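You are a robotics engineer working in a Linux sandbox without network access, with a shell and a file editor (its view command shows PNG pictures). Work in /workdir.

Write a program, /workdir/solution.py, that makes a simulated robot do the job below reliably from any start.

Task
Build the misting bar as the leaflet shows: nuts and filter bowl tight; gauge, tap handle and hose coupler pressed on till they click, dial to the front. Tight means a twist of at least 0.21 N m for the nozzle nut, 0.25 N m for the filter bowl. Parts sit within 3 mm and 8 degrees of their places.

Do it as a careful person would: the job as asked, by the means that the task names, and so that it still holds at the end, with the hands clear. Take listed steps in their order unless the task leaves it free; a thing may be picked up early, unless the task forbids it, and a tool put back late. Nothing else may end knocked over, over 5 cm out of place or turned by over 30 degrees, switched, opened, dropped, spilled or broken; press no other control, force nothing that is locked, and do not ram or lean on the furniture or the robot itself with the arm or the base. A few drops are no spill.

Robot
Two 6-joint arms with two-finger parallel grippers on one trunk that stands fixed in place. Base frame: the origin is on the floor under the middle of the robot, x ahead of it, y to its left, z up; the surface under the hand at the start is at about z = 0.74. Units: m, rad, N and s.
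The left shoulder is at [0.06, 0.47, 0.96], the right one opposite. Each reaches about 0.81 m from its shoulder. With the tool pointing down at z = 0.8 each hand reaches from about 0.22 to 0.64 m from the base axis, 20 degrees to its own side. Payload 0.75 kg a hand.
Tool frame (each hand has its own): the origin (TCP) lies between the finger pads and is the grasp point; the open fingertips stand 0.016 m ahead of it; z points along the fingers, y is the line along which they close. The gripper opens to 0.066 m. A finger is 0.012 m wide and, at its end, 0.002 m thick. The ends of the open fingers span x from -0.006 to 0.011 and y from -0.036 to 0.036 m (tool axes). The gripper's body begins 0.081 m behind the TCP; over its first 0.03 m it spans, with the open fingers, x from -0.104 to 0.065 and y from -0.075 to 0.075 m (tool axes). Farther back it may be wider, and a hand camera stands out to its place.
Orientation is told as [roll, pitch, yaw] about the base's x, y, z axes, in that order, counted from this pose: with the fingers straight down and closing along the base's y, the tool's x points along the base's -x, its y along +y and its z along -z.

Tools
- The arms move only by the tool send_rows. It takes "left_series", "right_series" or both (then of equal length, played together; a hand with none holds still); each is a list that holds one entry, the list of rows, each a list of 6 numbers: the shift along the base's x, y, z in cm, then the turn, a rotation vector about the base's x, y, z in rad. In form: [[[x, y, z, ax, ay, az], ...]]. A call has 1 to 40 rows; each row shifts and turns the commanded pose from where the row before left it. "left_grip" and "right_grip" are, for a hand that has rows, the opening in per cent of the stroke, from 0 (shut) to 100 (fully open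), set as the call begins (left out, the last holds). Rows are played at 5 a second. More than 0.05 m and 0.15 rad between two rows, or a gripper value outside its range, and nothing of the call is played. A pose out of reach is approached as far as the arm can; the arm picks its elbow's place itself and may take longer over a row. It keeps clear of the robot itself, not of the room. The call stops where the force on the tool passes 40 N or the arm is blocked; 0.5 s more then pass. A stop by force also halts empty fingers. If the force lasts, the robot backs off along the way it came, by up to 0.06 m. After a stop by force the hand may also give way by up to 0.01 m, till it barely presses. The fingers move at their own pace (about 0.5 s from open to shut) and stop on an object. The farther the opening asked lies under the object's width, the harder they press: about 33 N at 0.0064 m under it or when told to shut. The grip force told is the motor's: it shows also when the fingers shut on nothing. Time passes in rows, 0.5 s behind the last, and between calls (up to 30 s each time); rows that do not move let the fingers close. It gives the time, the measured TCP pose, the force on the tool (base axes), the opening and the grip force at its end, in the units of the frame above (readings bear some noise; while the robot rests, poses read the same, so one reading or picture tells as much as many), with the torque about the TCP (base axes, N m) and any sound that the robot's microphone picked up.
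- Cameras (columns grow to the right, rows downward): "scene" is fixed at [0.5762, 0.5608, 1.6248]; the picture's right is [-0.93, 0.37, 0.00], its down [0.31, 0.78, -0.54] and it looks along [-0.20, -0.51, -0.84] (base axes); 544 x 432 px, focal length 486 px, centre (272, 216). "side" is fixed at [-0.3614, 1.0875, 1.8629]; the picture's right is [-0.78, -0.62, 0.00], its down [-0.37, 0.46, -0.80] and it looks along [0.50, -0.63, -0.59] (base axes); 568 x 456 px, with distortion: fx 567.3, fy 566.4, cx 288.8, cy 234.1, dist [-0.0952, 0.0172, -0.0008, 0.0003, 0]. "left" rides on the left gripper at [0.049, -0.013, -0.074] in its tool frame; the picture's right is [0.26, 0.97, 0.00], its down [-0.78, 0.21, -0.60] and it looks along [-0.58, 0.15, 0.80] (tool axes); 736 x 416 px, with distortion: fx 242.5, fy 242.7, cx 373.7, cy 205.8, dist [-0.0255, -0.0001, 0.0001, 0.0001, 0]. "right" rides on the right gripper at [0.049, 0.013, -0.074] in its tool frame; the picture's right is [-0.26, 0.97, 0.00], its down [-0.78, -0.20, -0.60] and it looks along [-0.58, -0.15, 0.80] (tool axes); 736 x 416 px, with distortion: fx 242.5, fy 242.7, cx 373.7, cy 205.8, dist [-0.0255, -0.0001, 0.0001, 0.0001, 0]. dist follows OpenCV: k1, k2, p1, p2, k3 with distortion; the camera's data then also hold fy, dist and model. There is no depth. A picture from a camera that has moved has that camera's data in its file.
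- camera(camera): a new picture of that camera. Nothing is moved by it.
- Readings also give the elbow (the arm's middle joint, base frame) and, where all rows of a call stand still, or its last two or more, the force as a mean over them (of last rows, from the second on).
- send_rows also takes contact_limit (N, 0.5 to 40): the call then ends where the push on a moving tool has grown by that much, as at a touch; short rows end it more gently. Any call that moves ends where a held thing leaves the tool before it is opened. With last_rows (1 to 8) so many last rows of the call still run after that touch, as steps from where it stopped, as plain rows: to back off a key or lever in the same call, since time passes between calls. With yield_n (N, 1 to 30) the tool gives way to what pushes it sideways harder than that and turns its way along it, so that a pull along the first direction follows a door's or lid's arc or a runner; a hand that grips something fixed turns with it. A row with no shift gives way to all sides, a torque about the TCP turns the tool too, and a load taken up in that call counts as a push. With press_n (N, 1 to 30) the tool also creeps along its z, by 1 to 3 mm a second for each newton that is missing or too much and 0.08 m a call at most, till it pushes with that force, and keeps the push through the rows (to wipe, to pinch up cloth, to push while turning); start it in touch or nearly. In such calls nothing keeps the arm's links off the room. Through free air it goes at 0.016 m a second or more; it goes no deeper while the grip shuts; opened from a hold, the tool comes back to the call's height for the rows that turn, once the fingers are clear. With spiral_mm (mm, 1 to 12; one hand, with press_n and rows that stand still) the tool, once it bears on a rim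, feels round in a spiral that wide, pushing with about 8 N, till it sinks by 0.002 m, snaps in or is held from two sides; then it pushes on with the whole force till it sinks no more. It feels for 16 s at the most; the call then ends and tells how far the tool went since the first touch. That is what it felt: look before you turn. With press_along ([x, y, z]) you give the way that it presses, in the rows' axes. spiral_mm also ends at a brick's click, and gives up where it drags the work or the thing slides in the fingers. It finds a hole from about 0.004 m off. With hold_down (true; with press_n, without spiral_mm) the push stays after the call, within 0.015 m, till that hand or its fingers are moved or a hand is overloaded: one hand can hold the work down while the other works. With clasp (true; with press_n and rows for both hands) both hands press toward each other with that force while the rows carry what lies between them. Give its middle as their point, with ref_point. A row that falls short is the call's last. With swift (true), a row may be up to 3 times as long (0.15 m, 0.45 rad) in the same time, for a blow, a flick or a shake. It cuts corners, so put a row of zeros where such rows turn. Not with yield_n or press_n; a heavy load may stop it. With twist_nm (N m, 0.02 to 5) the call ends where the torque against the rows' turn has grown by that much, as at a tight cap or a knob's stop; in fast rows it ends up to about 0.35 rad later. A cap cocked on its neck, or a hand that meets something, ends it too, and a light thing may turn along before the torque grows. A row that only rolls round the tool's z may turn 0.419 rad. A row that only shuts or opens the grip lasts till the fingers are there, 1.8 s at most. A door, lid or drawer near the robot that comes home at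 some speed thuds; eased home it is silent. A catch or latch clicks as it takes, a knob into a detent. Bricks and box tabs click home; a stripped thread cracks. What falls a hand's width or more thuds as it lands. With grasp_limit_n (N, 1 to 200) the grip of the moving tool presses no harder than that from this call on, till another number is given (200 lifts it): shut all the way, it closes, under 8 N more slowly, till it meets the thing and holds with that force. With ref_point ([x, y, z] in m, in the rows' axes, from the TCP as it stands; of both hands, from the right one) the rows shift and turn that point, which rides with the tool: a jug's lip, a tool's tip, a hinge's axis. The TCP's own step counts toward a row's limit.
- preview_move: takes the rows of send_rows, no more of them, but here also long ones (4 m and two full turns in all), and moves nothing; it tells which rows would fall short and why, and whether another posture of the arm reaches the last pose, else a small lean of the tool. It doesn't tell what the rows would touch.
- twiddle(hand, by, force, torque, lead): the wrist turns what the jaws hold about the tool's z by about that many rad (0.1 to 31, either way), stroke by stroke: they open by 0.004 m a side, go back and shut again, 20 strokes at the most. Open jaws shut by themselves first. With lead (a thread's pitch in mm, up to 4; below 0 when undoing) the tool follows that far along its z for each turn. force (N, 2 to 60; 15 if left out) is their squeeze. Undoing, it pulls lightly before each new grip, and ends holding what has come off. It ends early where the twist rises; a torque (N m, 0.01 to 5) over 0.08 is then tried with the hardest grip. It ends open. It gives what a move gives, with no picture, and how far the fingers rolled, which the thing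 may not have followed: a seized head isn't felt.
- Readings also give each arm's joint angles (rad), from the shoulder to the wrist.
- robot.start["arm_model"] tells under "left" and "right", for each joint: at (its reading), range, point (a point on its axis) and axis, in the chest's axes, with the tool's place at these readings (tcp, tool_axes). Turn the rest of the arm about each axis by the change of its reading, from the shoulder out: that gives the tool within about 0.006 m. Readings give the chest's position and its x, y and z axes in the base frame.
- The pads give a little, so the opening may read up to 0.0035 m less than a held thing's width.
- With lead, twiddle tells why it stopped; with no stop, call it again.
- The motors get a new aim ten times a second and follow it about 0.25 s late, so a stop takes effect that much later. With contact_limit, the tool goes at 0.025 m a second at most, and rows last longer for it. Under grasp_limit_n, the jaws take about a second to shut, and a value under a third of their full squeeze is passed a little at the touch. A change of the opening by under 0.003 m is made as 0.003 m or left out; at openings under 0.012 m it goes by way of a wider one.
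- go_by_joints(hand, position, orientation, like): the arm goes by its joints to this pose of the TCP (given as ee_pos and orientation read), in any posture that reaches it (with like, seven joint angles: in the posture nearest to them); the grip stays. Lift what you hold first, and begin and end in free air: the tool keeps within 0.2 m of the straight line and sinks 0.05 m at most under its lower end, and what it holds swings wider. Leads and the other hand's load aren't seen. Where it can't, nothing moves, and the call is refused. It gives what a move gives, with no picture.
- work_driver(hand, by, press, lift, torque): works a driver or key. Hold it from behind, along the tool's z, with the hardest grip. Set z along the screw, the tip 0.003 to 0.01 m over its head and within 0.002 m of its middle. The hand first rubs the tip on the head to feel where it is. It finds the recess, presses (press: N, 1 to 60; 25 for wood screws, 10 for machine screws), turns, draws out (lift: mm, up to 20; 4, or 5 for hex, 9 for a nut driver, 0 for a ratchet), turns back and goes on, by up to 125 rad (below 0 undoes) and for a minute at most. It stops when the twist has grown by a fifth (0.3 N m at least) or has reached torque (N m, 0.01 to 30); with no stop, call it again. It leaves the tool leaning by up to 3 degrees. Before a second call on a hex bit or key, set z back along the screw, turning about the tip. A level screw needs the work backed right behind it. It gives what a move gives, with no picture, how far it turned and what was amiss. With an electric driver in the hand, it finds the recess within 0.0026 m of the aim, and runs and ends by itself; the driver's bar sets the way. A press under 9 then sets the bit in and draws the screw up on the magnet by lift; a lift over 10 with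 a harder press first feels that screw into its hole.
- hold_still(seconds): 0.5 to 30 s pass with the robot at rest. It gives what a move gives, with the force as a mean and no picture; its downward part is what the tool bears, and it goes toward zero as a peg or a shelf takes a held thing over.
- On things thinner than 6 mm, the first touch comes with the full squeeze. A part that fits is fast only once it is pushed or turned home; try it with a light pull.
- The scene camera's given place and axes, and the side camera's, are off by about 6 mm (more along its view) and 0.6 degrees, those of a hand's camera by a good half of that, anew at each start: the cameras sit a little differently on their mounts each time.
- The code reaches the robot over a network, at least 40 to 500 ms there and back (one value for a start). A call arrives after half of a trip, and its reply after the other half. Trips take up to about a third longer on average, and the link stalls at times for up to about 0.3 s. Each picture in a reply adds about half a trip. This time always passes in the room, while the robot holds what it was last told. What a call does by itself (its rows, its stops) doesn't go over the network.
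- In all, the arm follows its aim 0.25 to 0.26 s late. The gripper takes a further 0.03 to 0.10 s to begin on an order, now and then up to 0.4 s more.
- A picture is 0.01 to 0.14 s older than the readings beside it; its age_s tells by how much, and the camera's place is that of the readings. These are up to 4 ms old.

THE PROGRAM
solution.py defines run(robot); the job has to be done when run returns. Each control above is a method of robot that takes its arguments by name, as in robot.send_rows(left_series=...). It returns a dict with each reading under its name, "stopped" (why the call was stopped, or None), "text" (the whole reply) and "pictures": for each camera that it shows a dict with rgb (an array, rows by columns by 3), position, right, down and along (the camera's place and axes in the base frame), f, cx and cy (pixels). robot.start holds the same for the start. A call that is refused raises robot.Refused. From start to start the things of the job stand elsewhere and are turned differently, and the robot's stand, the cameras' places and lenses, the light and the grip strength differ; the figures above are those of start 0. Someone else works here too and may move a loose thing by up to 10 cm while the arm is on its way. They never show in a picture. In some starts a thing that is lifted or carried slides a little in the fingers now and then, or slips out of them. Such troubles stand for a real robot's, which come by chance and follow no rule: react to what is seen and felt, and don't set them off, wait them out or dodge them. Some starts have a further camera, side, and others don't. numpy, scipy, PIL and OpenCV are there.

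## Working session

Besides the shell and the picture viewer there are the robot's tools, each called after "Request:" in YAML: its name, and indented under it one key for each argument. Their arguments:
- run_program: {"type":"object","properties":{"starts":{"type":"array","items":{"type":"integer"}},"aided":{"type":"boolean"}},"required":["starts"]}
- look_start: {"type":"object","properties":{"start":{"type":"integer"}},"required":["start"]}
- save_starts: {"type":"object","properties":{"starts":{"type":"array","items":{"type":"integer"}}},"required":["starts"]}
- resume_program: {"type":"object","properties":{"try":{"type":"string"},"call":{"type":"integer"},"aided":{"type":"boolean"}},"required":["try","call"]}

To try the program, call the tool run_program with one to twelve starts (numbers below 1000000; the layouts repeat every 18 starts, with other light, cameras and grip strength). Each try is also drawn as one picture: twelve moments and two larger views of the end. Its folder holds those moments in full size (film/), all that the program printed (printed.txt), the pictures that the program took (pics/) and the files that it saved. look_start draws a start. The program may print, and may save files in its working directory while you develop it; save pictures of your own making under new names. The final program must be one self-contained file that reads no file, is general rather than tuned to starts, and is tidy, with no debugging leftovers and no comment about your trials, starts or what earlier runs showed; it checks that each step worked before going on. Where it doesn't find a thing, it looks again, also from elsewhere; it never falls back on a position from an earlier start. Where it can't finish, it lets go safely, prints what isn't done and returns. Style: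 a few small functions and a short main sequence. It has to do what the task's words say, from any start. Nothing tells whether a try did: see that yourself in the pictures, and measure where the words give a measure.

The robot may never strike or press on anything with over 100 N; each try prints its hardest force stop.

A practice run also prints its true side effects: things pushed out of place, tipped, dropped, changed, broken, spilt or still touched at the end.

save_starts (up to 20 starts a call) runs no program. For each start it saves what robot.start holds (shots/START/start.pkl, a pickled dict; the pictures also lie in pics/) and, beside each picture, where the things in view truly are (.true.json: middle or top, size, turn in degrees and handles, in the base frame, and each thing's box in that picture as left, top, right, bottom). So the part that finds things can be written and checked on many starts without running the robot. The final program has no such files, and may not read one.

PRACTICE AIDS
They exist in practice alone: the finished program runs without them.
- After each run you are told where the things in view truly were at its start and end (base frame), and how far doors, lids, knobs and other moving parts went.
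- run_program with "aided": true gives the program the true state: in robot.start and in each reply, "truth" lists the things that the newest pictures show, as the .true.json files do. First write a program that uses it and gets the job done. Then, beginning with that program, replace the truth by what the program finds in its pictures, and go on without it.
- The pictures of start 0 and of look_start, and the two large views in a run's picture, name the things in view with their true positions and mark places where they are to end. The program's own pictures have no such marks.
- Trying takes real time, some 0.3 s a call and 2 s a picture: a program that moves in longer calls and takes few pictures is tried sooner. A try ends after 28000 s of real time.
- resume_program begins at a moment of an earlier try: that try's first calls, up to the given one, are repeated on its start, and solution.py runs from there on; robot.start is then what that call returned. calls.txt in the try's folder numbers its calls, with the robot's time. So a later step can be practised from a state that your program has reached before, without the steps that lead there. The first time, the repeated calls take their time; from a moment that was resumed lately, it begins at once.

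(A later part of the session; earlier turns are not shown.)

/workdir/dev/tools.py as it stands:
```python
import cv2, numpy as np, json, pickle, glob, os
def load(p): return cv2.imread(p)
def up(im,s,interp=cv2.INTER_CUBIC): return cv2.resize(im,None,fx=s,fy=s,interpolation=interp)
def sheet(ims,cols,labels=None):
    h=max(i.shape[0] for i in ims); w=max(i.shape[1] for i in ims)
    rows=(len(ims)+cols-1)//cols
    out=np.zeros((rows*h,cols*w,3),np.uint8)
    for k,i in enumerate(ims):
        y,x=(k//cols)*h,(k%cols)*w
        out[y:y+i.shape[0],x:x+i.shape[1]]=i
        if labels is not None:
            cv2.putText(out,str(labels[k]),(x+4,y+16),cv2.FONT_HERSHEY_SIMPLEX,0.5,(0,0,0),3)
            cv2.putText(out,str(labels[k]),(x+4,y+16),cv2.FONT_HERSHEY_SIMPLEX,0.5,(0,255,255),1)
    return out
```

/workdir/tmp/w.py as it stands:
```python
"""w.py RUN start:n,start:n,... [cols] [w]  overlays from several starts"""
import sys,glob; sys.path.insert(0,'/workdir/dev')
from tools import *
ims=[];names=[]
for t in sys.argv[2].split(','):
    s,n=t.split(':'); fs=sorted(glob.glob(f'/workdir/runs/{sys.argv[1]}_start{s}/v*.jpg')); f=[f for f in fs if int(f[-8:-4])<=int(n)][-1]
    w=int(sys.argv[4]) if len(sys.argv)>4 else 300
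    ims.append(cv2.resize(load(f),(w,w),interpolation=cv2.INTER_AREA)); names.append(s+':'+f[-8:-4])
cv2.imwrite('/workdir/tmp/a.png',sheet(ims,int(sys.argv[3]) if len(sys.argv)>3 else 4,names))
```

```bash
cd /workdir; cat > tmp/d.sh <<'E'
#!/bin/bash
# drops and what followed, short
grep -v "sighted\|in hand\|sunk\|turned\|STEP\|^2[0-9] found\|survey\|bands\|screw\|dropped on purpose" /workdir/runs/$1_start$2/notes.txt | sed 's/ yaw [-0-9]*//g; s/ -> .*//; s/ w \[[0-9.]*\]//; s/SETBACK the/!/' | awk -v a=${3:-0} -v b=${4:-9999} '$1>=a && $1<=b' | awk '{k=$2 $3 $4 $5 $6; sub(/[0-9]+\[.*/,"",k); n[k]++; if(n[k]<=4 || $2=="DROP") print}' | cut -c1-120
E
chmod +x tmp/d.sh; tmp/d.sh 036 1034 150 1500; echo; tmp/d.sh 036 1018 0 200; python tmp/w.py 036 1006:98,1006:111,1030:193,1030:203,1030:331,1030:341,1030:448,1030:460,1030:695 3 460
```

```text
150 found blue nozzle 206 [4.5 265.4 11.2] tilt 103 dir -89
150 blue nozzle detour left cost 8.8 lean 120 [4.5 265.4 11.2] tilt 103 dir -89
167 blue nozzle direct left cost 5.0 lean 64 [-161.7 162.0 11.2] tilt 103 dir -82
187 nozzle nut direct left cost 0.0 lean 0 [4.3 398.1 0.0] tilt 0 dir 177
199 DROP at [5.3 317.5 170.0]
210 found nozzle nut 377 [3.6 305.4 15.7] tilt 85 dir 90
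210 nozzle nut direct left cost 2.6 lean 42 [3.6 305.4 15.7] tilt 85 dir 90
306 ! nozzle nut does not go in
328 found nozzle nut 395 [4.7 306.2 15.7] tilt 86 dir 97
328 nozzle nut direct left cost 3.1 lean 42 [4.7 306.2 15.7] tilt 86 dir 97
416 ! nozzle nut does not go in
436 found nozzle nut 374 [5.0 306.3 15.7] tilt 86 dir 98
436 nozzle nut direct left cost 3.2 lean 50 [5.0 306.3 15.7] tilt 86 dir 98
529 ! nozzle nut does not go in
551 found nozzle nut 337 [3.9 306.4 15.7] tilt 87 dir 96
721 ! nozzle nut does not go in
1105 nozzle nut detour left cost 7.5 lean 90 [13.4 320.1 15.7] tilt 88 dir -172
1127 ! nozzle nut did not stay as it was set down
1213 sealing ring direct right cost 2.1 lean 34 [-29.9 -300.0 9.8] tilt 0 dir -166
1258 filter screen direct right cost 1.6 lean 34 [78.3 -423.2 0.0] tilt 0 dir 14
1269 DROP at [68.8 -386.2 169.9]
1276 found filter screen 187 [63.1 -401.7 12.9] tilt 92 dir -118
1276 filter screen direct right cost 3.1 lean 50 [63.1 -401.7 12.9] tilt 92 dir -118
1306 filter bowl direct right cost 1.4 lean 34 [60.3 -300.2 0.0] tilt 0 dir -164
1317 DROP at [37.1 -210.6 169.9]
1324 found filter bowl 239 [43.4 -212.1 0.0] tilt 0 dir -104
1324 filter bowl direct right cost 2.1 lean 34 [43.4 -212.1 0.0] tilt 0 dir -104

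26 tip strainer direct left cost 0.0 lean 0 [43.4 395.2 0.0] tilt 0 dir -155
37 DROP at [4.2 207.5 106.9]
52 found tip strainer 60 [-26.3 263.0 5.5] tilt 79 dir -18
52 SETBACK no grasp gets at the tip strainer
59 found tip strainer 74 [-27.0 265.0 5.6] tilt 80 dir -20
59 push cost 24.2 left [-41.8 257.0 21.0] tilt 180 dir 0 [61.0 0.0 0.0]
65 SETBACK no grasp gets at the tip strainer
72 found tip strainer 78 [23.8 265.9 5.4] tilt 77 dir -28
72 push cost -6.6 left [8.3 256.1 21.2] tilt 180 dir 0 [61.0 0.0 0.0]
78 SETBACK no grasp gets at the tip strainer
85 found tip strainer 75 [87.2 278.3 5.4] tilt 77 dir -18
85 tip strainer detour left cost 6.8 lean 103 [87.2 278.3 5.4] tilt 77 dir -18
104 tip strainer direct left cost 1.1 lean 24 [-165.6 138.5 3.5] tilt 50 dir 59
108 ! tip strainer is not where it was seen
115 tip strainer direct left cost 3.2 lean 57 [-164.8 139.0 6.3] tilt 81 dir 58
138 tip strainer direct left cost 0.2 lean 12 [-177.3 231.9 0.0] tilt 0 dir -22
140 ! tip strainer is not where it was seen
160 DROP at [-24.3 231.9 170.1]
192 orange nozzle direct left cost 0.0 lean 0 [91.5 419.2 0.0] tilt 0 dir -174
```

```bash
cd /workdir; ls runs/036_start1030/v0[1-7]*.jpg | sed 's/.*v0//; s/.jpg//' | tr '\n' ' '; echo;  ls runs/036_start1034/v0*.jpg | sed 's/.*v0//; s/.jpg//' | tr '\n' ' '; cat tmp/w.py
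```

```text
114 116 118 125 132 134 136 150 152 154 161 169 171 173 187 193 195 204 212 221 229 237 246 254 262 270 278 286 292 317 331 333 341 344 352 360 366 372 379 385 390 398 404 412 434 448 450 459 466 472 478 486 497 511 525 538 553 570 574 581 588 601 608 615 622 629 636 643 650 660 663 677 695 702 720 727 729 736 754 761 763 770 788 795 
024 027 042 044 047 055 066 068 070 078 089 091 093 107 109 113 121 132 134 136 150 152 154 161 167 169 171 178 187 189 191 206 212 214 223 230 235 241 248 257 263 273 280 287 295 302 324 330 332 340 349 357 362 370 375 381 387 392 399 407 413 432 438 441 449 457 464 470 478 483 488 498 503 509 517 525 547 553 556 563 580 586 588 595 611 617 619 627 634 641 650 658 666 673 682 691 699 706 713 738 744 746 756 765 772 781 789 797 804 812 821 827 836 842 863 869 872 882 890 897 906 911 917 923 930 936 942 949 958 981 987 989 """w.py RUN start:n,start:n,... [cols] [w]  overlays from several starts"""
import sys,glob; sys.path.insert(0,'/workdir/dev')
from tools import *
ims=[];names=[]
for t in sys.argv[2].split(','):
    s,n=t.split(':'); fs=sorted(glob.glob(f'/workdir/runs/{sys.argv[1]}_start{s}/v*.jpg')); f=[f for f in fs if int(f[-8:-4])<=int(n)][-1]
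    w=int(sys.argv[4]) if len(sys.argv)>4 else 300
    ims.append(cv2.resize(load(f),(w,w),interpolation=cv2.INTER_AREA)); names.append(s+':'+f[-8:-4])
cv2.imwrite('/workdir/tmp/a.png',sheet(ims,int(sys.argv[3]) if len(sys.argv)>3 else 4,names))
```

View /workdir/tmp/a.png

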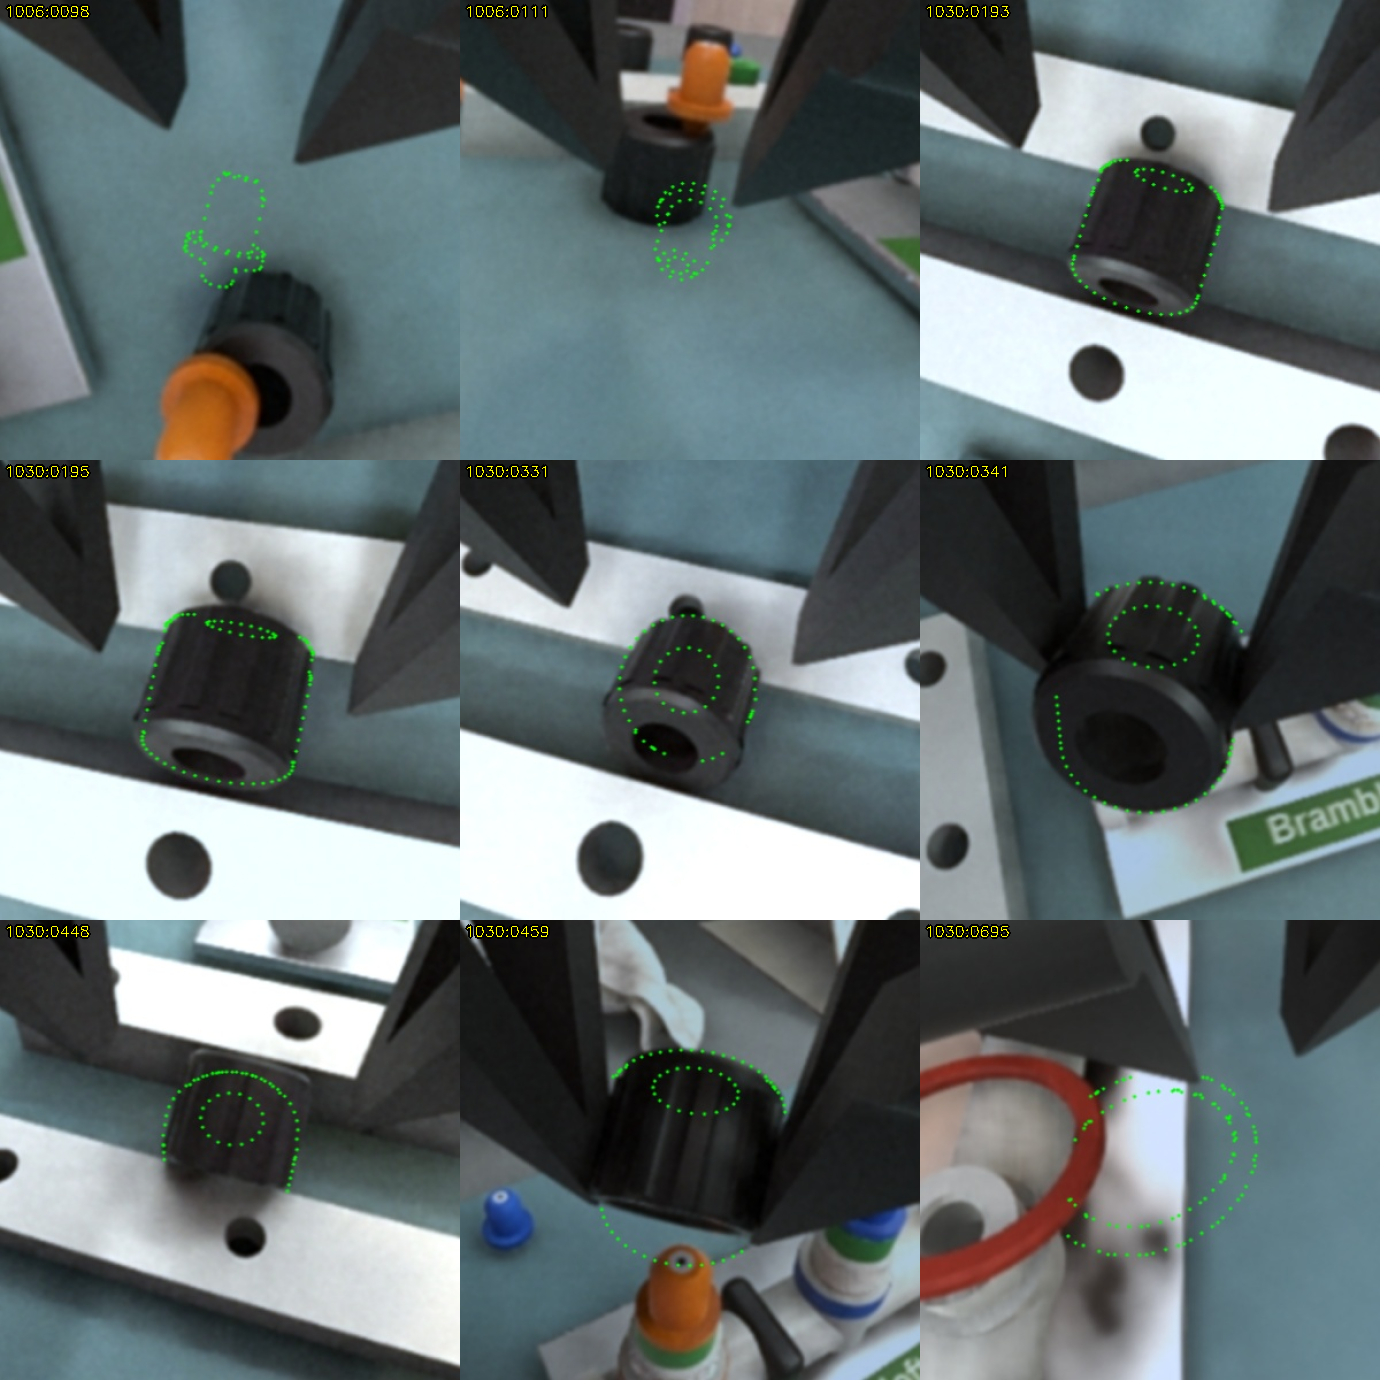

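```bash
cd /workdir; wc -l src/*.py; cat mk.py; cat src/a_base.py src/b_model.py src/b_parts.py
```

```text
  247 src/a_base.py
   85 src/b_model.py
  119 src/b_parts.py
  216 src/c_vision.py
   80 src/d_arm.py
  159 src/e_find.py
  202 src/f_move.py
  126 src/g_plan.py
  168 src/h_bench.py
  434 src/i_job.py
 1836 total
"""mk.py final | mk.py dev [steps] [resume RUN K] [go]"""
import sys,glob,pickle,re
src=''.join(open(f).read() for f in sorted(glob.glob('/workdir/src/[a-z]_*.py')))
a=sys.argv[1:]
if a[0]=='final':
    out=''.join(l for l in src.splitlines(True) if not l.rstrip().endswith('# DEV'))
else:
    steps=eval(a[1]) if len(a)>1 and a[1][0] in '[(r' and a[1]!='resume' else range(18); res=None
    if 'resume' in a:
        i=a.index('resume'); res=glob.glob(f'/workdir/runs/{a[i+1]}*/state_{int(a[i+2]):02d}.pkl')[0]
        print('resume',res.split('/')[-2],'call',pickle.load(open(res,'rb'))['n'])
    out=src+open('/workdir/dev/tail.py').read()+f'\nSTEPS={list(steps)}\nRESUME={res!r}\nGO_ON={"go" in a}\nAGAIN={"again" in a}\nCHAOS={([float(x[2:]) for x in a if x.startswith("c=")]+[0])[0]}\nSETBACKS={([int(x[2:]) for x in a if x.startswith("s=")]+[3])[0]}\n'
open('/workdir/solution.py','w').write(out); compile(out,'solution.py','exec'); print(len(out.splitlines()),'lines')
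"""Builds the misting bar: finds each part with the hand cameras, fits it and checks it.

All places are in the bench frame: origin under the manifold's middle on the mat, axes as the base's.
"""
from collections import Counter
from functools import partial
from itertools import product

import cv2
import numpy as np
from scipy.spatial.distance import cdist

MM = 1e-3
UP = np.array([0., 0., 1.])
SIDE = {'left': 1, 'right': -1}


# ---------------------------------------------------------------- poses

def rot(w):
    return cv2.Rodrigues(np.asarray(w, float))[0]


def rotvec(R):
    w = np.array([R[2, 1] - R[1, 2], R[0, 2] - R[2, 0], R[1, 0] - R[0, 1]]) / 2
    s, c = np.linalg.norm(w), (np.trace(R) - 1) / 2
    if s < 1e-3 and c < 0:
        return cv2.Rodrigues(np.array(R))[0].ravel()
    return w * np.arctan2(s, c) / max(s, 1e-12)


def rx(a):
    return rot([a, 0, 0])


def ry(a):
    return rot([0, a, 0])


def rz(a):
    return rot([0, 0, a])


def pose(R=np.eye(3), p=(0, 0, 0)):
    M = np.eye(4)
    M[:3, :3], M[:3, 3] = R, p
    return M


def inv(M):
    return pose(M[:3, :3].T, -M[:3, :3].T @ M[:3, 3])


def apply(M, X):
    return np.asarray(X) @ M[:3, :3].T + M[:3, 3]


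def shifted(M, d):
    return pose(M[:3, :3], M[:3, 3] + d)


def twist(x, centre):
    """The shift x[:3] with the turn x[3:] about a centre."""
    R = rot(x[3:])
    return pose(R, centre + x[:3] - R @ centre)


def offset(A, B):
    """The twist about B's origin that brings B to A."""
    return np.r_[A[:3, 3] - B[:3, 3], rotvec(A[:3, :3] @ B[:3, :3].T)]


def norm(v):
    return np.linalg.norm(v, axis=-1)


def unit(v):
    return v / np.maximum(norm(v), 1e-12)[..., None]


def angle(a, b):
    return np.arccos(np.clip(unit(a) @ unit(b), -1, 1))


def both_ways(angles):
    return np.r_[angles, -angles[1:]]


def joined(lists):
    return [item for items in lists for item in items]


# ---------------------------------------------------------------- arm kinematics (base frame)

DOWN = np.diag([-1., 1., -1.])
UPPER_ARM, FOREARM, HAND = np.array([0.06, 0, 0.3]), 0.3, 0.2
JOINT_LOW = np.array([-3., -1.7, 0.38, -2.9, 0.12, -2.95])
JOINT_HIGH = np.array([3., 1.2, 2.75, 2.9, 2.1, 2.95])


def shoulder(hand):
    return np.array([0.06, 0.47 * SIDE[hand], 0.96])


def forward(hand, q):
    """Tool pose, and a point on and the direction of each joint's axis."""
    A = rz(q[0])
    B = A @ ry(q[1])
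    C = B @ ry(q[2])
    D = C @ rz(q[3])
    F = D @ ry(q[4])
    start = shoulder(hand)
    elbow = start + B @ UPPER_ARM
    wrist = elbow + C[:, 2] * FOREARM
    return (pose(F @ rz(q[5]), wrist + F[:, 2] * HAND), np.array([start, start, elbow, wrist, wrist, wrist]),
            np.array([UP, A[:, 1], B[:, 1], C[:, 2], D[:, 1], F[:, 2]]))


def inverse(hand, M):
    """Joint angles for a tool pose; the arm is stretched toward a pose out of reach."""
    w = M[:3, 3] - M[:3, 2] * HAND - shoulder(hand)
    upper, crank = norm(UPPER_ARM), np.arctan2(UPPER_ARM[0], UPPER_ARM[2])
    bend = np.arccos(np.clip((w @ w - upper ** 2 - FOREARM ** 2) / (2 * upper * FOREARM), -1, 1))
    waist = np.arctan2(w[1], w[0])
    lift = (np.arctan2(norm(w[:2]), w[2]) - crank
            - np.arctan2(FOREARM * np.sin(bend), upper + FOREARM * np.cos(bend)))
    R = (rz(waist) @ ry(lift + bend + crank)).T @ M[:3, :3]
    return np.array([waist, lift, bend + crank, np.arctan2(R[1, 2], R[0, 2]),
                     np.arccos(np.clip(R[2, 2], -1, 1)), np.arctan2(R[2, 1], -R[2, 0])])


# ---------------------------------------------------------------- shapes

class Shape:
    """Convex solids, each (round, pose, half sizes, colour); a round one is a cone's frustum along its z."""

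    def __init__(self, solids):
        self.solids = solids
        self.round, self.pose, self.size, self.rgb = (np.array(column) for column in zip(*solids))
        self.radius = np.where(self.round, np.hypot(self.size[:, :2].max(1), self.size[:, 2]), norm(self.size))

    def at(self, M):
        return Shape([(rnd, M @ P, size, rgb) for rnd, P, size, rgb in self.solids])

    def lit(self, light):
        return Shape([(rnd, P, size, light * np.array(rgb)) for rnd, P, size, rgb in self.solids])

    def __add__(self, other):
        return Shape(self.solids + other.solids) if other else self

    def points(self, j, U):
        """Points of the solids j, given in coordinates that run from -1 to 1 across each."""
        z = self.size[j]
        r = (z[:, 0] + z[:, 1] + (z[:, 1] - z[:, 0]) * U[:, 2]) / 2
        P = U * np.where(self.round[j, None], np.c_[r, r, z[:, 2]], z)
        return np.einsum('kab,kb->ka', self.pose[j, :3, :3], P) + self.pose[j, :3, 3]

    def distance(self, X, within=0.03):
        """Least signed distance of the points X from the solids."""
        i, j = np.nonzero(cdist(X, self.pose[:, :3, 3]) < self.radius + within)
        p, z = np.einsum('kab,ka->kb', self.pose[j, :3, :3], X[i] - self.pose[j, :3, 3]), self.size[j]
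        r = (z[:, 0] + z[:, 1] + (z[:, 1] - z[:, 0]) * np.clip(p[:, 2] / z[:, 2], -1, 1)) / 2
        d = np.abs(p) - z
        d[self.round[j], :2] = np.c_[norm(p[:, :2]) - r, 0 * r - 1][self.round[j]]
        return (norm(np.maximum(d, 0)) + np.minimum(d.max(1), 0)).min(initial=within)

    def cast(self, eye, D):
        """Nearest solid (or -1), its distance and its normal along the unit rays D."""
        v = self.pose[:, :3, 3] - eye
        gap = norm(v) ** 2 - self.radius ** 2
        i, j = np.nonzero(D @ v.T >= np.where(gap > 0, np.sqrt(np.abs(gap)), -np.inf))
        R, z, rnd, k = self.pose[:, :3, :3], self.size[j], self.round[j], np.arange(len(i))
        p, d = np.einsum('jab,ja->jb', R, -v)[j], np.einsum('kab,ka->kb', R[j], D[i])
        d = np.where(np.abs(d) < 1e-9, 1e-9, d)
        enter, leave = (-np.sign(d) * z - p) / d, (np.sign(d) * z - p) / d
        face = np.where(rnd, 2, enter.argmax(1))
        t, n = enter[k, face], np.zeros_like(d)
        n[k, face] = -np.sign(d[k, face])
        taper = (z[:, 1] - z[:, 0]) / (2 * z[:, 2])
        r = (z[:, 0] + z[:, 1]) / 2 + taper * p[:, 2]
        a = d[:, 0] ** 2 + d[:, 1] ** 2 - (taper * d[:, 2]) ** 2
        b = p[:, 0] * d[:, 0] + p[:, 1] * d[:, 1] - taper * d[:, 2] * r
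        c = p[:, 0] ** 2 + p[:, 1] ** 2 - r * r
        cap, root = (a * t + 2 * b) * t + c <= 0, (-b - np.sqrt(np.maximum(b * b - a * c, 0))) / a
        wall = rnd & ~cap & (b * b > a * c) & (root >= t) & (root <= leave[:, 2])
        hit = np.where(rnd, cap | wall, t < leave.min(1))
        t = np.where(wall, root, t)
        n[wall] = unit(np.c_[unit((p + t[:, None] * d)[wall, :2]), -taper[wall]])
        k = k[hit & (t > 0)]
        k = k[np.argsort(-t[k])]
        who, far, N = np.full(len(D), -1), np.full(len(D), 9.), np.zeros((len(D), 3))
        who[i[k]], far[i[k]], N[i[k]] = j[k], t[k], np.einsum('kab,kb->ka', R[j[k]], n[k])
        return who, far, N

    def outline(self, eye, gap):
        """Points on the solids' edges and limbs as seen from eye: solid, coordinates, and those of a neighbour."""
        found = []
        for j, (rnd, M, z, _) in enumerate(self.solids):
            e = (eye - M[:3, 3]) @ M[:3, :3]
            step, flat = gap * max(norm(e) - self.radius[j] / 2, 0.1), z[2] < 0.2 * MM

            def ticks(half):
                n = max(1, int(2 * half / step))
                return ((np.arange(n) + .5) * 2 / n - 1)[:, None] + [0, 1e-3]

            if rnd:
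                for side in (1,) if flat else (-1, 1):
                    a = ticks(max(np.pi * z[max(side, 0)], 4 * step)) * np.pi
                    found.append((j, np.dstack([np.cos(a), np.sin(a), 0 * a + side])))
                c = (z[0] + z[1] + (z[1] - z[0]) * e[2] / z[2]) / 2 / max(norm(e[:2]), 1e-9)
                if abs(c) < 1 and z[2] > step / 4:
                    t = ticks(z[2])
                    for a in np.arctan2(e[1], e[0]) + np.arccos(c) * np.array([-1, 1]):
                        found.append((j, np.dstack([0 * t + np.cos(a), 0 * t + np.sin(a), t])))
                continue
            for k in range(2 if flat else 3):
                t, m, n = ticks(z[k]), (k + 1) % 3, (k + 2) % 3
                for a, b in (-1, -1), (-1, 1), (1, -1), (1, 1):
                    if (a * e[m] > z[m] or b * e[n] > z[n]) and not (flat and (b, a)[k] < 0):
                        found.append((j, np.roll(np.dstack([t, 0 * t + a, 0 * t + b]), k, 2)))
        U = np.concatenate([u for _, u in found])
        return np.concatenate([np.full(len(u), j) for j, u in found]), U[:, 0], U[:, 1]


def box(centre, size, rgb, yaw=0.):
    """A box, in millimetres."""
    return [(False, pose(rz(yaw), np.array(centre) * MM), np.array(size) * MM / 2, rgb)]


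def turned(rgb, *profile, at=(0, 0, 0), axis=np.eye(3)):
    """A turned body from (height, diameter) pairs, in millimetres."""
    return [(True, pose(axis, (at + axis[:, 2] * (z0 + z1) / 2) * MM), np.array([d0, d1, z1 - z0]) * MM / 2, rgb)
            for (z0, d0), (z1, d1) in zip(profile, profile[1:]) if z1 > z0]


def rounded(centre, size, radius, rgb):
    """A box whose edges along x are rounded, in millimetres."""
    inner = np.array(size) - [0, 2 * radius, 2 * radius]
    solids = box(centre, inner + [0, 2 * radius, 0], rgb) + box(centre, inner + [0, 0, 2 * radius], rgb)
    for corner in product([0], (-.5, .5), (-.5, .5)):
        solids += turned(rgb, (-size[0] / 2, 2 * radius), (size[0] / 2, 2 * radius),
                         at=centre + inner * corner, axis=ry(np.pi / 2))
    return solids


def disc(rgb, z, diameter, **place):
    return turned(rgb, (z, diameter), (z + 0.1, diameter), **place)


# ---------------------------------------------------------------- the bench and the hand (mm)

MAT, TABLE, STEEL, LABEL = (104, 135, 143), (125, 132, 134), (168, 171, 172), (80, 125, 75)
WHITE, GREY, MESH, HOLE = (203, 204, 204), (148, 156, 156), (105, 115, 118), (75, 78, 78)
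BLACK, DARK, BRASS, GLASS = (52, 57, 59), (11, 12, 12), (160, 132, 52), (100, 121, 137)
ORANGE, BLUE, GREEN, LIME = (208, 115, 48), (52, 93, 195), (78, 162, 90), (110, 195, 62)
RED, YELLOW = (185, 67, 60), (202, 185, 60)
ALONG_Y, FACING_FRONT = rx(-np.pi / 2), ry(-np.pi / 2)
OUTLET_Y = (211.8, 153.8, 95.8, 37.8)
FILTER_Y, GAUGE_Y, TAP_Y, SPIGOT_Y = -35., -104.9, -160.9, -214.8
TABLE_Z = -7.5


def manifold(bands):
    s = box((0, 0, 4), (79.1, 478.7, 8.1), (100, 130, 138)) + box((0, 0, 8.1), (79.1, 478.7, .1), STEEL)
    s += box((-28.6, 124.9, 8.2), (15.7, 149.6, .2), LABEL)
    s += turned(WHITE, (-215, 25), (228, 25), (228, 27.5), (236.5, 27.5), at=(0, 0, 25.8), axis=ALONG_Y)
    for y, band in zip(OUTLET_Y, bands):
        at = (0, y, 0)
        s += turned(WHITE, (26, 18), (39, 26.8), (46.3, 26.8), (46.3, 22.4), (59.4, 22.4), at=at)
        s += turned(band, (39.1, 27.4), (46.1, 27.4), at=at) + disc(HOLE, 59.4, 13.4, at=at)
    at = (0, FILTER_Y, 0)
    s += turned(BLACK, (12, 46.6), (40.8, 46.6), (40.8, 53.6), (46.6, 53.6), (46.6, 41.6), (59.2, 41.6), at=at)
    s += disc(DARK, 59.2, 26.6, at=at)
    at = (0, GAUGE_Y, 0)
    s += turned(WHITE, (25.8, 27.1), (39.8, 27.1), (39.8, 21), (54.6, 21), at=at) + disc(HOLE, 54.6, 9.8, at=at)
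    s += turned(BRASS, (12, 31.9), (40.4, 31.9), (48.7, 17.2), at=(0, TAP_Y, 0))
    s += box((0, TAP_Y, 52.9), (4.8, 8.9, 8.4), GREY)
    s += turned(WHITE, (14, 29.1), (44.8, 29.1), at=(0, SPIGOT_Y, 0))
    s += turned(BRASS, (44.8, 14.2), (62.4, 14.2), at=(0, SPIGOT_Y, 0))
    for y in 182.7, 66.7, -132.9:
        s += box((0, y, 23.1), (29.8, 8.6, 30.1), BLACK)
    return Shape(s)


def table():
    s = box((90, 0, TABLE_Z - 10), (700, 1300, 20), TABLE) + box((-49.8, 0, -3.8), (340, 879.8, 7.4), MAT)
    for y, width, top, hole in (285, 30.3, 22, 13), (342, 26.4, 10, 8.4):
        s += box((-35, y, top / 2), (220.7, width, top), WHITE)
        for x in -125, -65, -5, 55:
            s += disc(HOLE, top, hole, at=(x, y, 0))
    for x in -46, -14:
        s += box((x, -300, 4.7), (6, 64, 9.5), WHITE)
    s += box((-29.9, -385.2, 8.1), (30.1, 30.1, 16.2), WHITE) + disc(HOLE, 16.2, 9.5, at=(-29.9, -385.2, 0))
    return Shape(s)


FIXTURES = table()
MOUNT = {'left': pose(rot([-0.5445, -0.4191, 1.263]), [0.0487, -0.0127, -0.074]),
         'right': pose(rot([-0.4489, -0.5835, 1.7597]), [0.0485, 0.0133, -0.0748])}
STROKE = 0.066
PINCH = np.array([3.2, 0, 12]) * MM
FINGER_EDGES = np.array([[(-1.3, -0.1, 15.85), (-25.2, 6.6, -49.6)], [(-1.3, -0.1, 15.85), (7.3, 0, 16)],
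                         [(8.4, 2, 16), (19.6, 26.3, -39.6)]])
FINGER_WEDGE = np.array([(-1.3, 0, 16), (8.4, 0, 16), (8.4, 2, 16), (-1.3, 2, 16),
                         (-25.2, 6.6, -50), (19.6, 5.6, -39.6), (19.6, 26.3, -39.6), (-21.5, 26.3, -39.6)])
FINGER_BASE = np.array([(x, y, z) for y in (6.5, 26.5) for x, z in (
    (19, -38), (28, -45), (31, -53), (29, -62), (23, -68), (23, -85), (-28, -85), (-28, -56), (-25, -49))])


def both_fingers(points, opening):
    """Points of one finger (mm, y from its tip's face) for each of the two, in the tool frame."""
    return [(points * MM + [0, opening / 2, 0]) * [1, side, 1] for side in (-1, 1)]


def skin(corners, n):
    """Points on the edges and inside of a block given by two faces of four corners each."""
    a, b, c = (t[..., None] for t in np.meshgrid(*[np.linspace(0, 1, k) for k in n], indexing='ij'))
    low, high = ((1 - b) * ((1 - a) * f[0] + a * f[1]) + b * ((1 - a) * f[3] + a * f[2])
                 for f in (corners[:4], corners[4:]))
    return ((1 - c) * low + c * high).reshape(-1, 3)


def block(x0, x1, y0, y1, z0, z1, n):
    return skin(np.array([(x, y, z) for z in (z0, z1) for x, y in ((x0, y0), (x1, y0), (x1, y1), (x0, y1))]), n)


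FINGER_TIP = skin(FINGER_WEDGE, (4, 2, 15))
FINGER_ROOT = block(-28, 30, 6.5, 27, -48, -78, (4, 2, 3))
PALM = np.r_[block(-104, 65, -75, 75, -81, -140, (9, 8, 2)), block(35, 72, -38, 38, -62, -81, (3, 5, 1)),
             block(-45, 45, -45, 45, -185, -240, (2, 2, 2))] * MM
BEHIND = Shape(box((250, 190, 55), (190, 300, 125), GREY)
               + [(False, pose(ry(0.42), (0.275, -0.19, 0.135)), np.array([0.04, 0.255, 0.175]), GREY)])


# ---------------------------------------------------------------- the parts (mm, z up as fitted, origin at the foot)

LEANS = np.radians([0, 12, 24, 34, 42, 50, 57, 64, 77, 90, 103, 120, 140])


def pinching(point, lean, yaw=0.):
    """The tool's pose when it pinches a point, leaning about the closing line."""
    R = rz(yaw) @ ry(-lean) @ DOWN
    return pose(R, point - R @ PINCH)


class Grasp:
    """A way to hold a part: the tool's pose on it, the width between the fingers, how far they open, and a price."""

    def __init__(self, G, width, room, price):
        self.G, self.width, self.opening, self.price = G, width * MM, min((width + room) * MM, STROKE), price


def pinches(point, width, turn=np.eye(3), leans=both_ways(LEANS), price=0.):
    """The grasps across a width at a point of a part: at all leans, and for tight spots shallower and narrower."""
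    return [Grasp(pose(turn, np.array(point) * MM) @ pinching(np.zeros(3), lean) @ pose(p=-UP * shallow * MM),
                  width, room, price + extra)
            for lean in leans for shallow, room, extra in ((0, 15, 0), (2.5, 10, 0.8), (4.5, 7, 3))]


def endwise(length):
    """The grasps across the two ends of a lying part."""
    return pinches((0, 0, length / 2), length, rx(np.pi / 2), [0], 1)


class Kind:
    """A kind of part: its shape, the colour that it is found by, the tilts at which it rests and its grasps."""

    def __init__(self, name, solids, colour, tilts, grasps, symmetry=0):
        self.name, self.shape, self.colour, self.grasps = name, Shape(solids), colour, grasps
        self.symmetry, self.wobble = symmetry, 0.012
        self.spins = np.array([pose(rz(2 * np.pi * k / (symmetry or 24))) for k in range(symmetry or 24)])
        self.hull = np.concatenate([self.shape.points(*self.shape.outline(eye, 0.01)[:2])
                                    for eye in np.array([[.2, .2, .2], [-.2, -.2, -.2]])])
        self.height = self.hull[:, 2].max()
        self.middle = UP * self.height / 2
        self.extent = norm(self.hull - self.middle).max()
        self.key_height = min(self.height / 2, 15 * MM)
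        self.rests, self.stands, self.holders = self.tilted(tilts), self.tilted(tilts), []

    def tilted(self, tilts, about=ry):
        """The part's turns at these tilts and all headings, each with its middle's height over the ground."""
        turns = [rz(yaw) @ about(tilt) for tilt in np.radians(tilts)
                 for yaw in (np.arange(18) * np.pi / 9 if self.symmetry or abs(np.sin(tilt)) > 0.1 else [0])]
        return [(R, -((self.hull - self.middle) @ R[2]).min()) for R in turns]

    def turn_between(self, A, B):
        """The angle between two poses, leaving out turns that the part's symmetry hides."""
        if not self.symmetry:
            return angle(A[:3, 2], B[:3, 2])
        return min(norm(offset(spun, B)[3:]) for spun in A @ self.spins)

    def levelled(self, M):
        """The same pose of a round part with its y axis level."""
        return M if self.symmetry else M @ pose(rz(np.arctan2(M[2, 1], M[2, 0]) * (abs(M[2, 2]) < 0.99)))


def nozzle(name, rgb):
    body = turned(rgb, (0, 5.6), (1, 7.7), (6.1, 7.7), (6.1, 18.9), (9, 18.9), (9, 12.9), (21.4, 12.9), (25.1, 8.9))
    return Kind(name, body + disc(WHITE, 25.1, 5), rgb, (0, 43, 103, 180),
                pinches((0, 0, 17.5), 12.9) + endwise(25.1))


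STRAINER = Kind('tip strainer',
                turned(MESH, (0, 9.7), (1.6, 11.9), (19.5, 11.9)) + turned(GREEN, (19.5, 18.9), (28.3, 18.9))
                + disc((27, 58, 30), 28.3, 9.2),
                GREEN, (0, 50, 80, 180), pinches((0, 0, 24.5), 18.9) + endwise(28.3))
NOZZLES = {ORANGE: nozzle('orange nozzle', ORANGE), BLUE: nozzle('blue nozzle', BLUE)}
NUT = Kind('nozzle nut',
           turned(BLACK, (0, 31.5), (18.6, 31.5), (18.6, 30.3), (23.6, 30.3), (25.3, 27.5))
           + disc(DARK, 25.3, 14.2) + disc(DARK, -0.1, 23.5),
           BLACK, (0, 90, 180), pinches((0, 0, 12), 31) + endwise(25.3))
RING = Kind('sealing ring',
            joined(turned(RED, (-4, 5.4), (4, 5.4), at=rz(a) @ [23.65, 0, 2.3], axis=rz(a) @ ALONG_Y)
                   for a in np.arange(20) * np.pi / 10),
            RED, (0, 12, 30),
            joined(pinches((0, y, z), 4, price=z - 4)[::3] for y in (-23.5, 23.5) for z in (4, 5.3, 6.6)))
SCREEN = Kind('filter screen',
              turned(YELLOW, (0, 25.5), (5.6, 25.5)) + turned(MESH, (5.6, 23.5), (47.6, 23.5))
              + turned(YELLOW, (47.6, 25.5), (53.2, 25.5))
              + disc((45, 45, 30), 53.2, 17.5) + disc((45, 45, 30), -0.1, 17.5),
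              YELLOW, (0, 90), pinches((0, 0, 42), 25) + endwise(53.2))
BOWL = Kind('filter bowl',
            turned(BLACK, (0, 53.9), (11.4, 53.9)) + turned(GLASS, (11.4, 46.2), (53, 46.2), (56, 43.6)),
            BLACK, (0, 90, 180), pinches((0, 0, 40), 46.2))
GAUGE = Kind('gauge',
             turned(BRASS, (0, 8.1), (12.5, 8.1), (12.5, 14.9), (22, 14.9))
             + turned(BLACK, (-10.5, 41.4), (10.7, 41.4), at=(0, 0, 42.5), axis=FACING_FRONT)
             + disc(WHITE, 10.7, 38.1, at=(0, 0, 42.5), axis=FACING_FRONT),
             BLACK, (0, 90, -90),
             joined(pinches((0, 0, 42.5), 41.4, rz(yaw), [lean], 2 * (-1.2 < lean < 0.3))
                    for yaw in (0, np.pi) for lean in both_ways(LEANS))
             + joined(pinches((0, 0, 42.5), 41.4, rx(a), [np.pi / 2, -np.pi / 2], 1) for a in (-.9, -.45, .45, .9))
             + joined(pinches((0, 0, 42.5), 21.2, rz(yaw), both_ways(LEANS[:10]), 3)[::3]
                      for yaw in (np.pi / 2, -np.pi / 2)),
             symmetry=1)
HANDLE = Kind('tap handle',
              box((0, 0, 6), (12.8, 18, 12), RED) + rounded((0, 0, 17.9), (10.2, 43.6, 11.8), 2.6, RED),
              RED, (0, 98),
              pinches((0, 0, 18), 9.5, rz(np.pi / 2))
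              + joined(pinches((x, 0, 17.8), 43.3, price=1)[::3] for x in (-3, 0, 3)),
              symmetry=2)
COUPLER = Kind('hose coupler',
               turned(LIME, (0, 28.5), (23, 28.5)) + turned(GREY, (23, 28.2), (30, 23.4), (30, 11.7), (49, 11.7)),
               LIME, (0, 90), pinches((0, 0, 15), 28) + endwise(49))
RING.rests.append((np.eye(3), 12 * MM))
RING.stands = RING.tilted([0])
HANDLE.rests += HANDLE.tilted([43, 180], rx)
HANDLE.stands += HANDLE.tilted([14])
GAUGE.rests += GAUGE.tilted([66, -66], rx)
GAUGE.stands, GAUGE.wobble = GAUGE.tilted([90, -90]), 0.06
GAUGE.holders = [pose(rz(yaw), np.array([-29.9, -385.2, 3.7]) * MM) for yaw in np.arange(12) * np.pi / 6]
```

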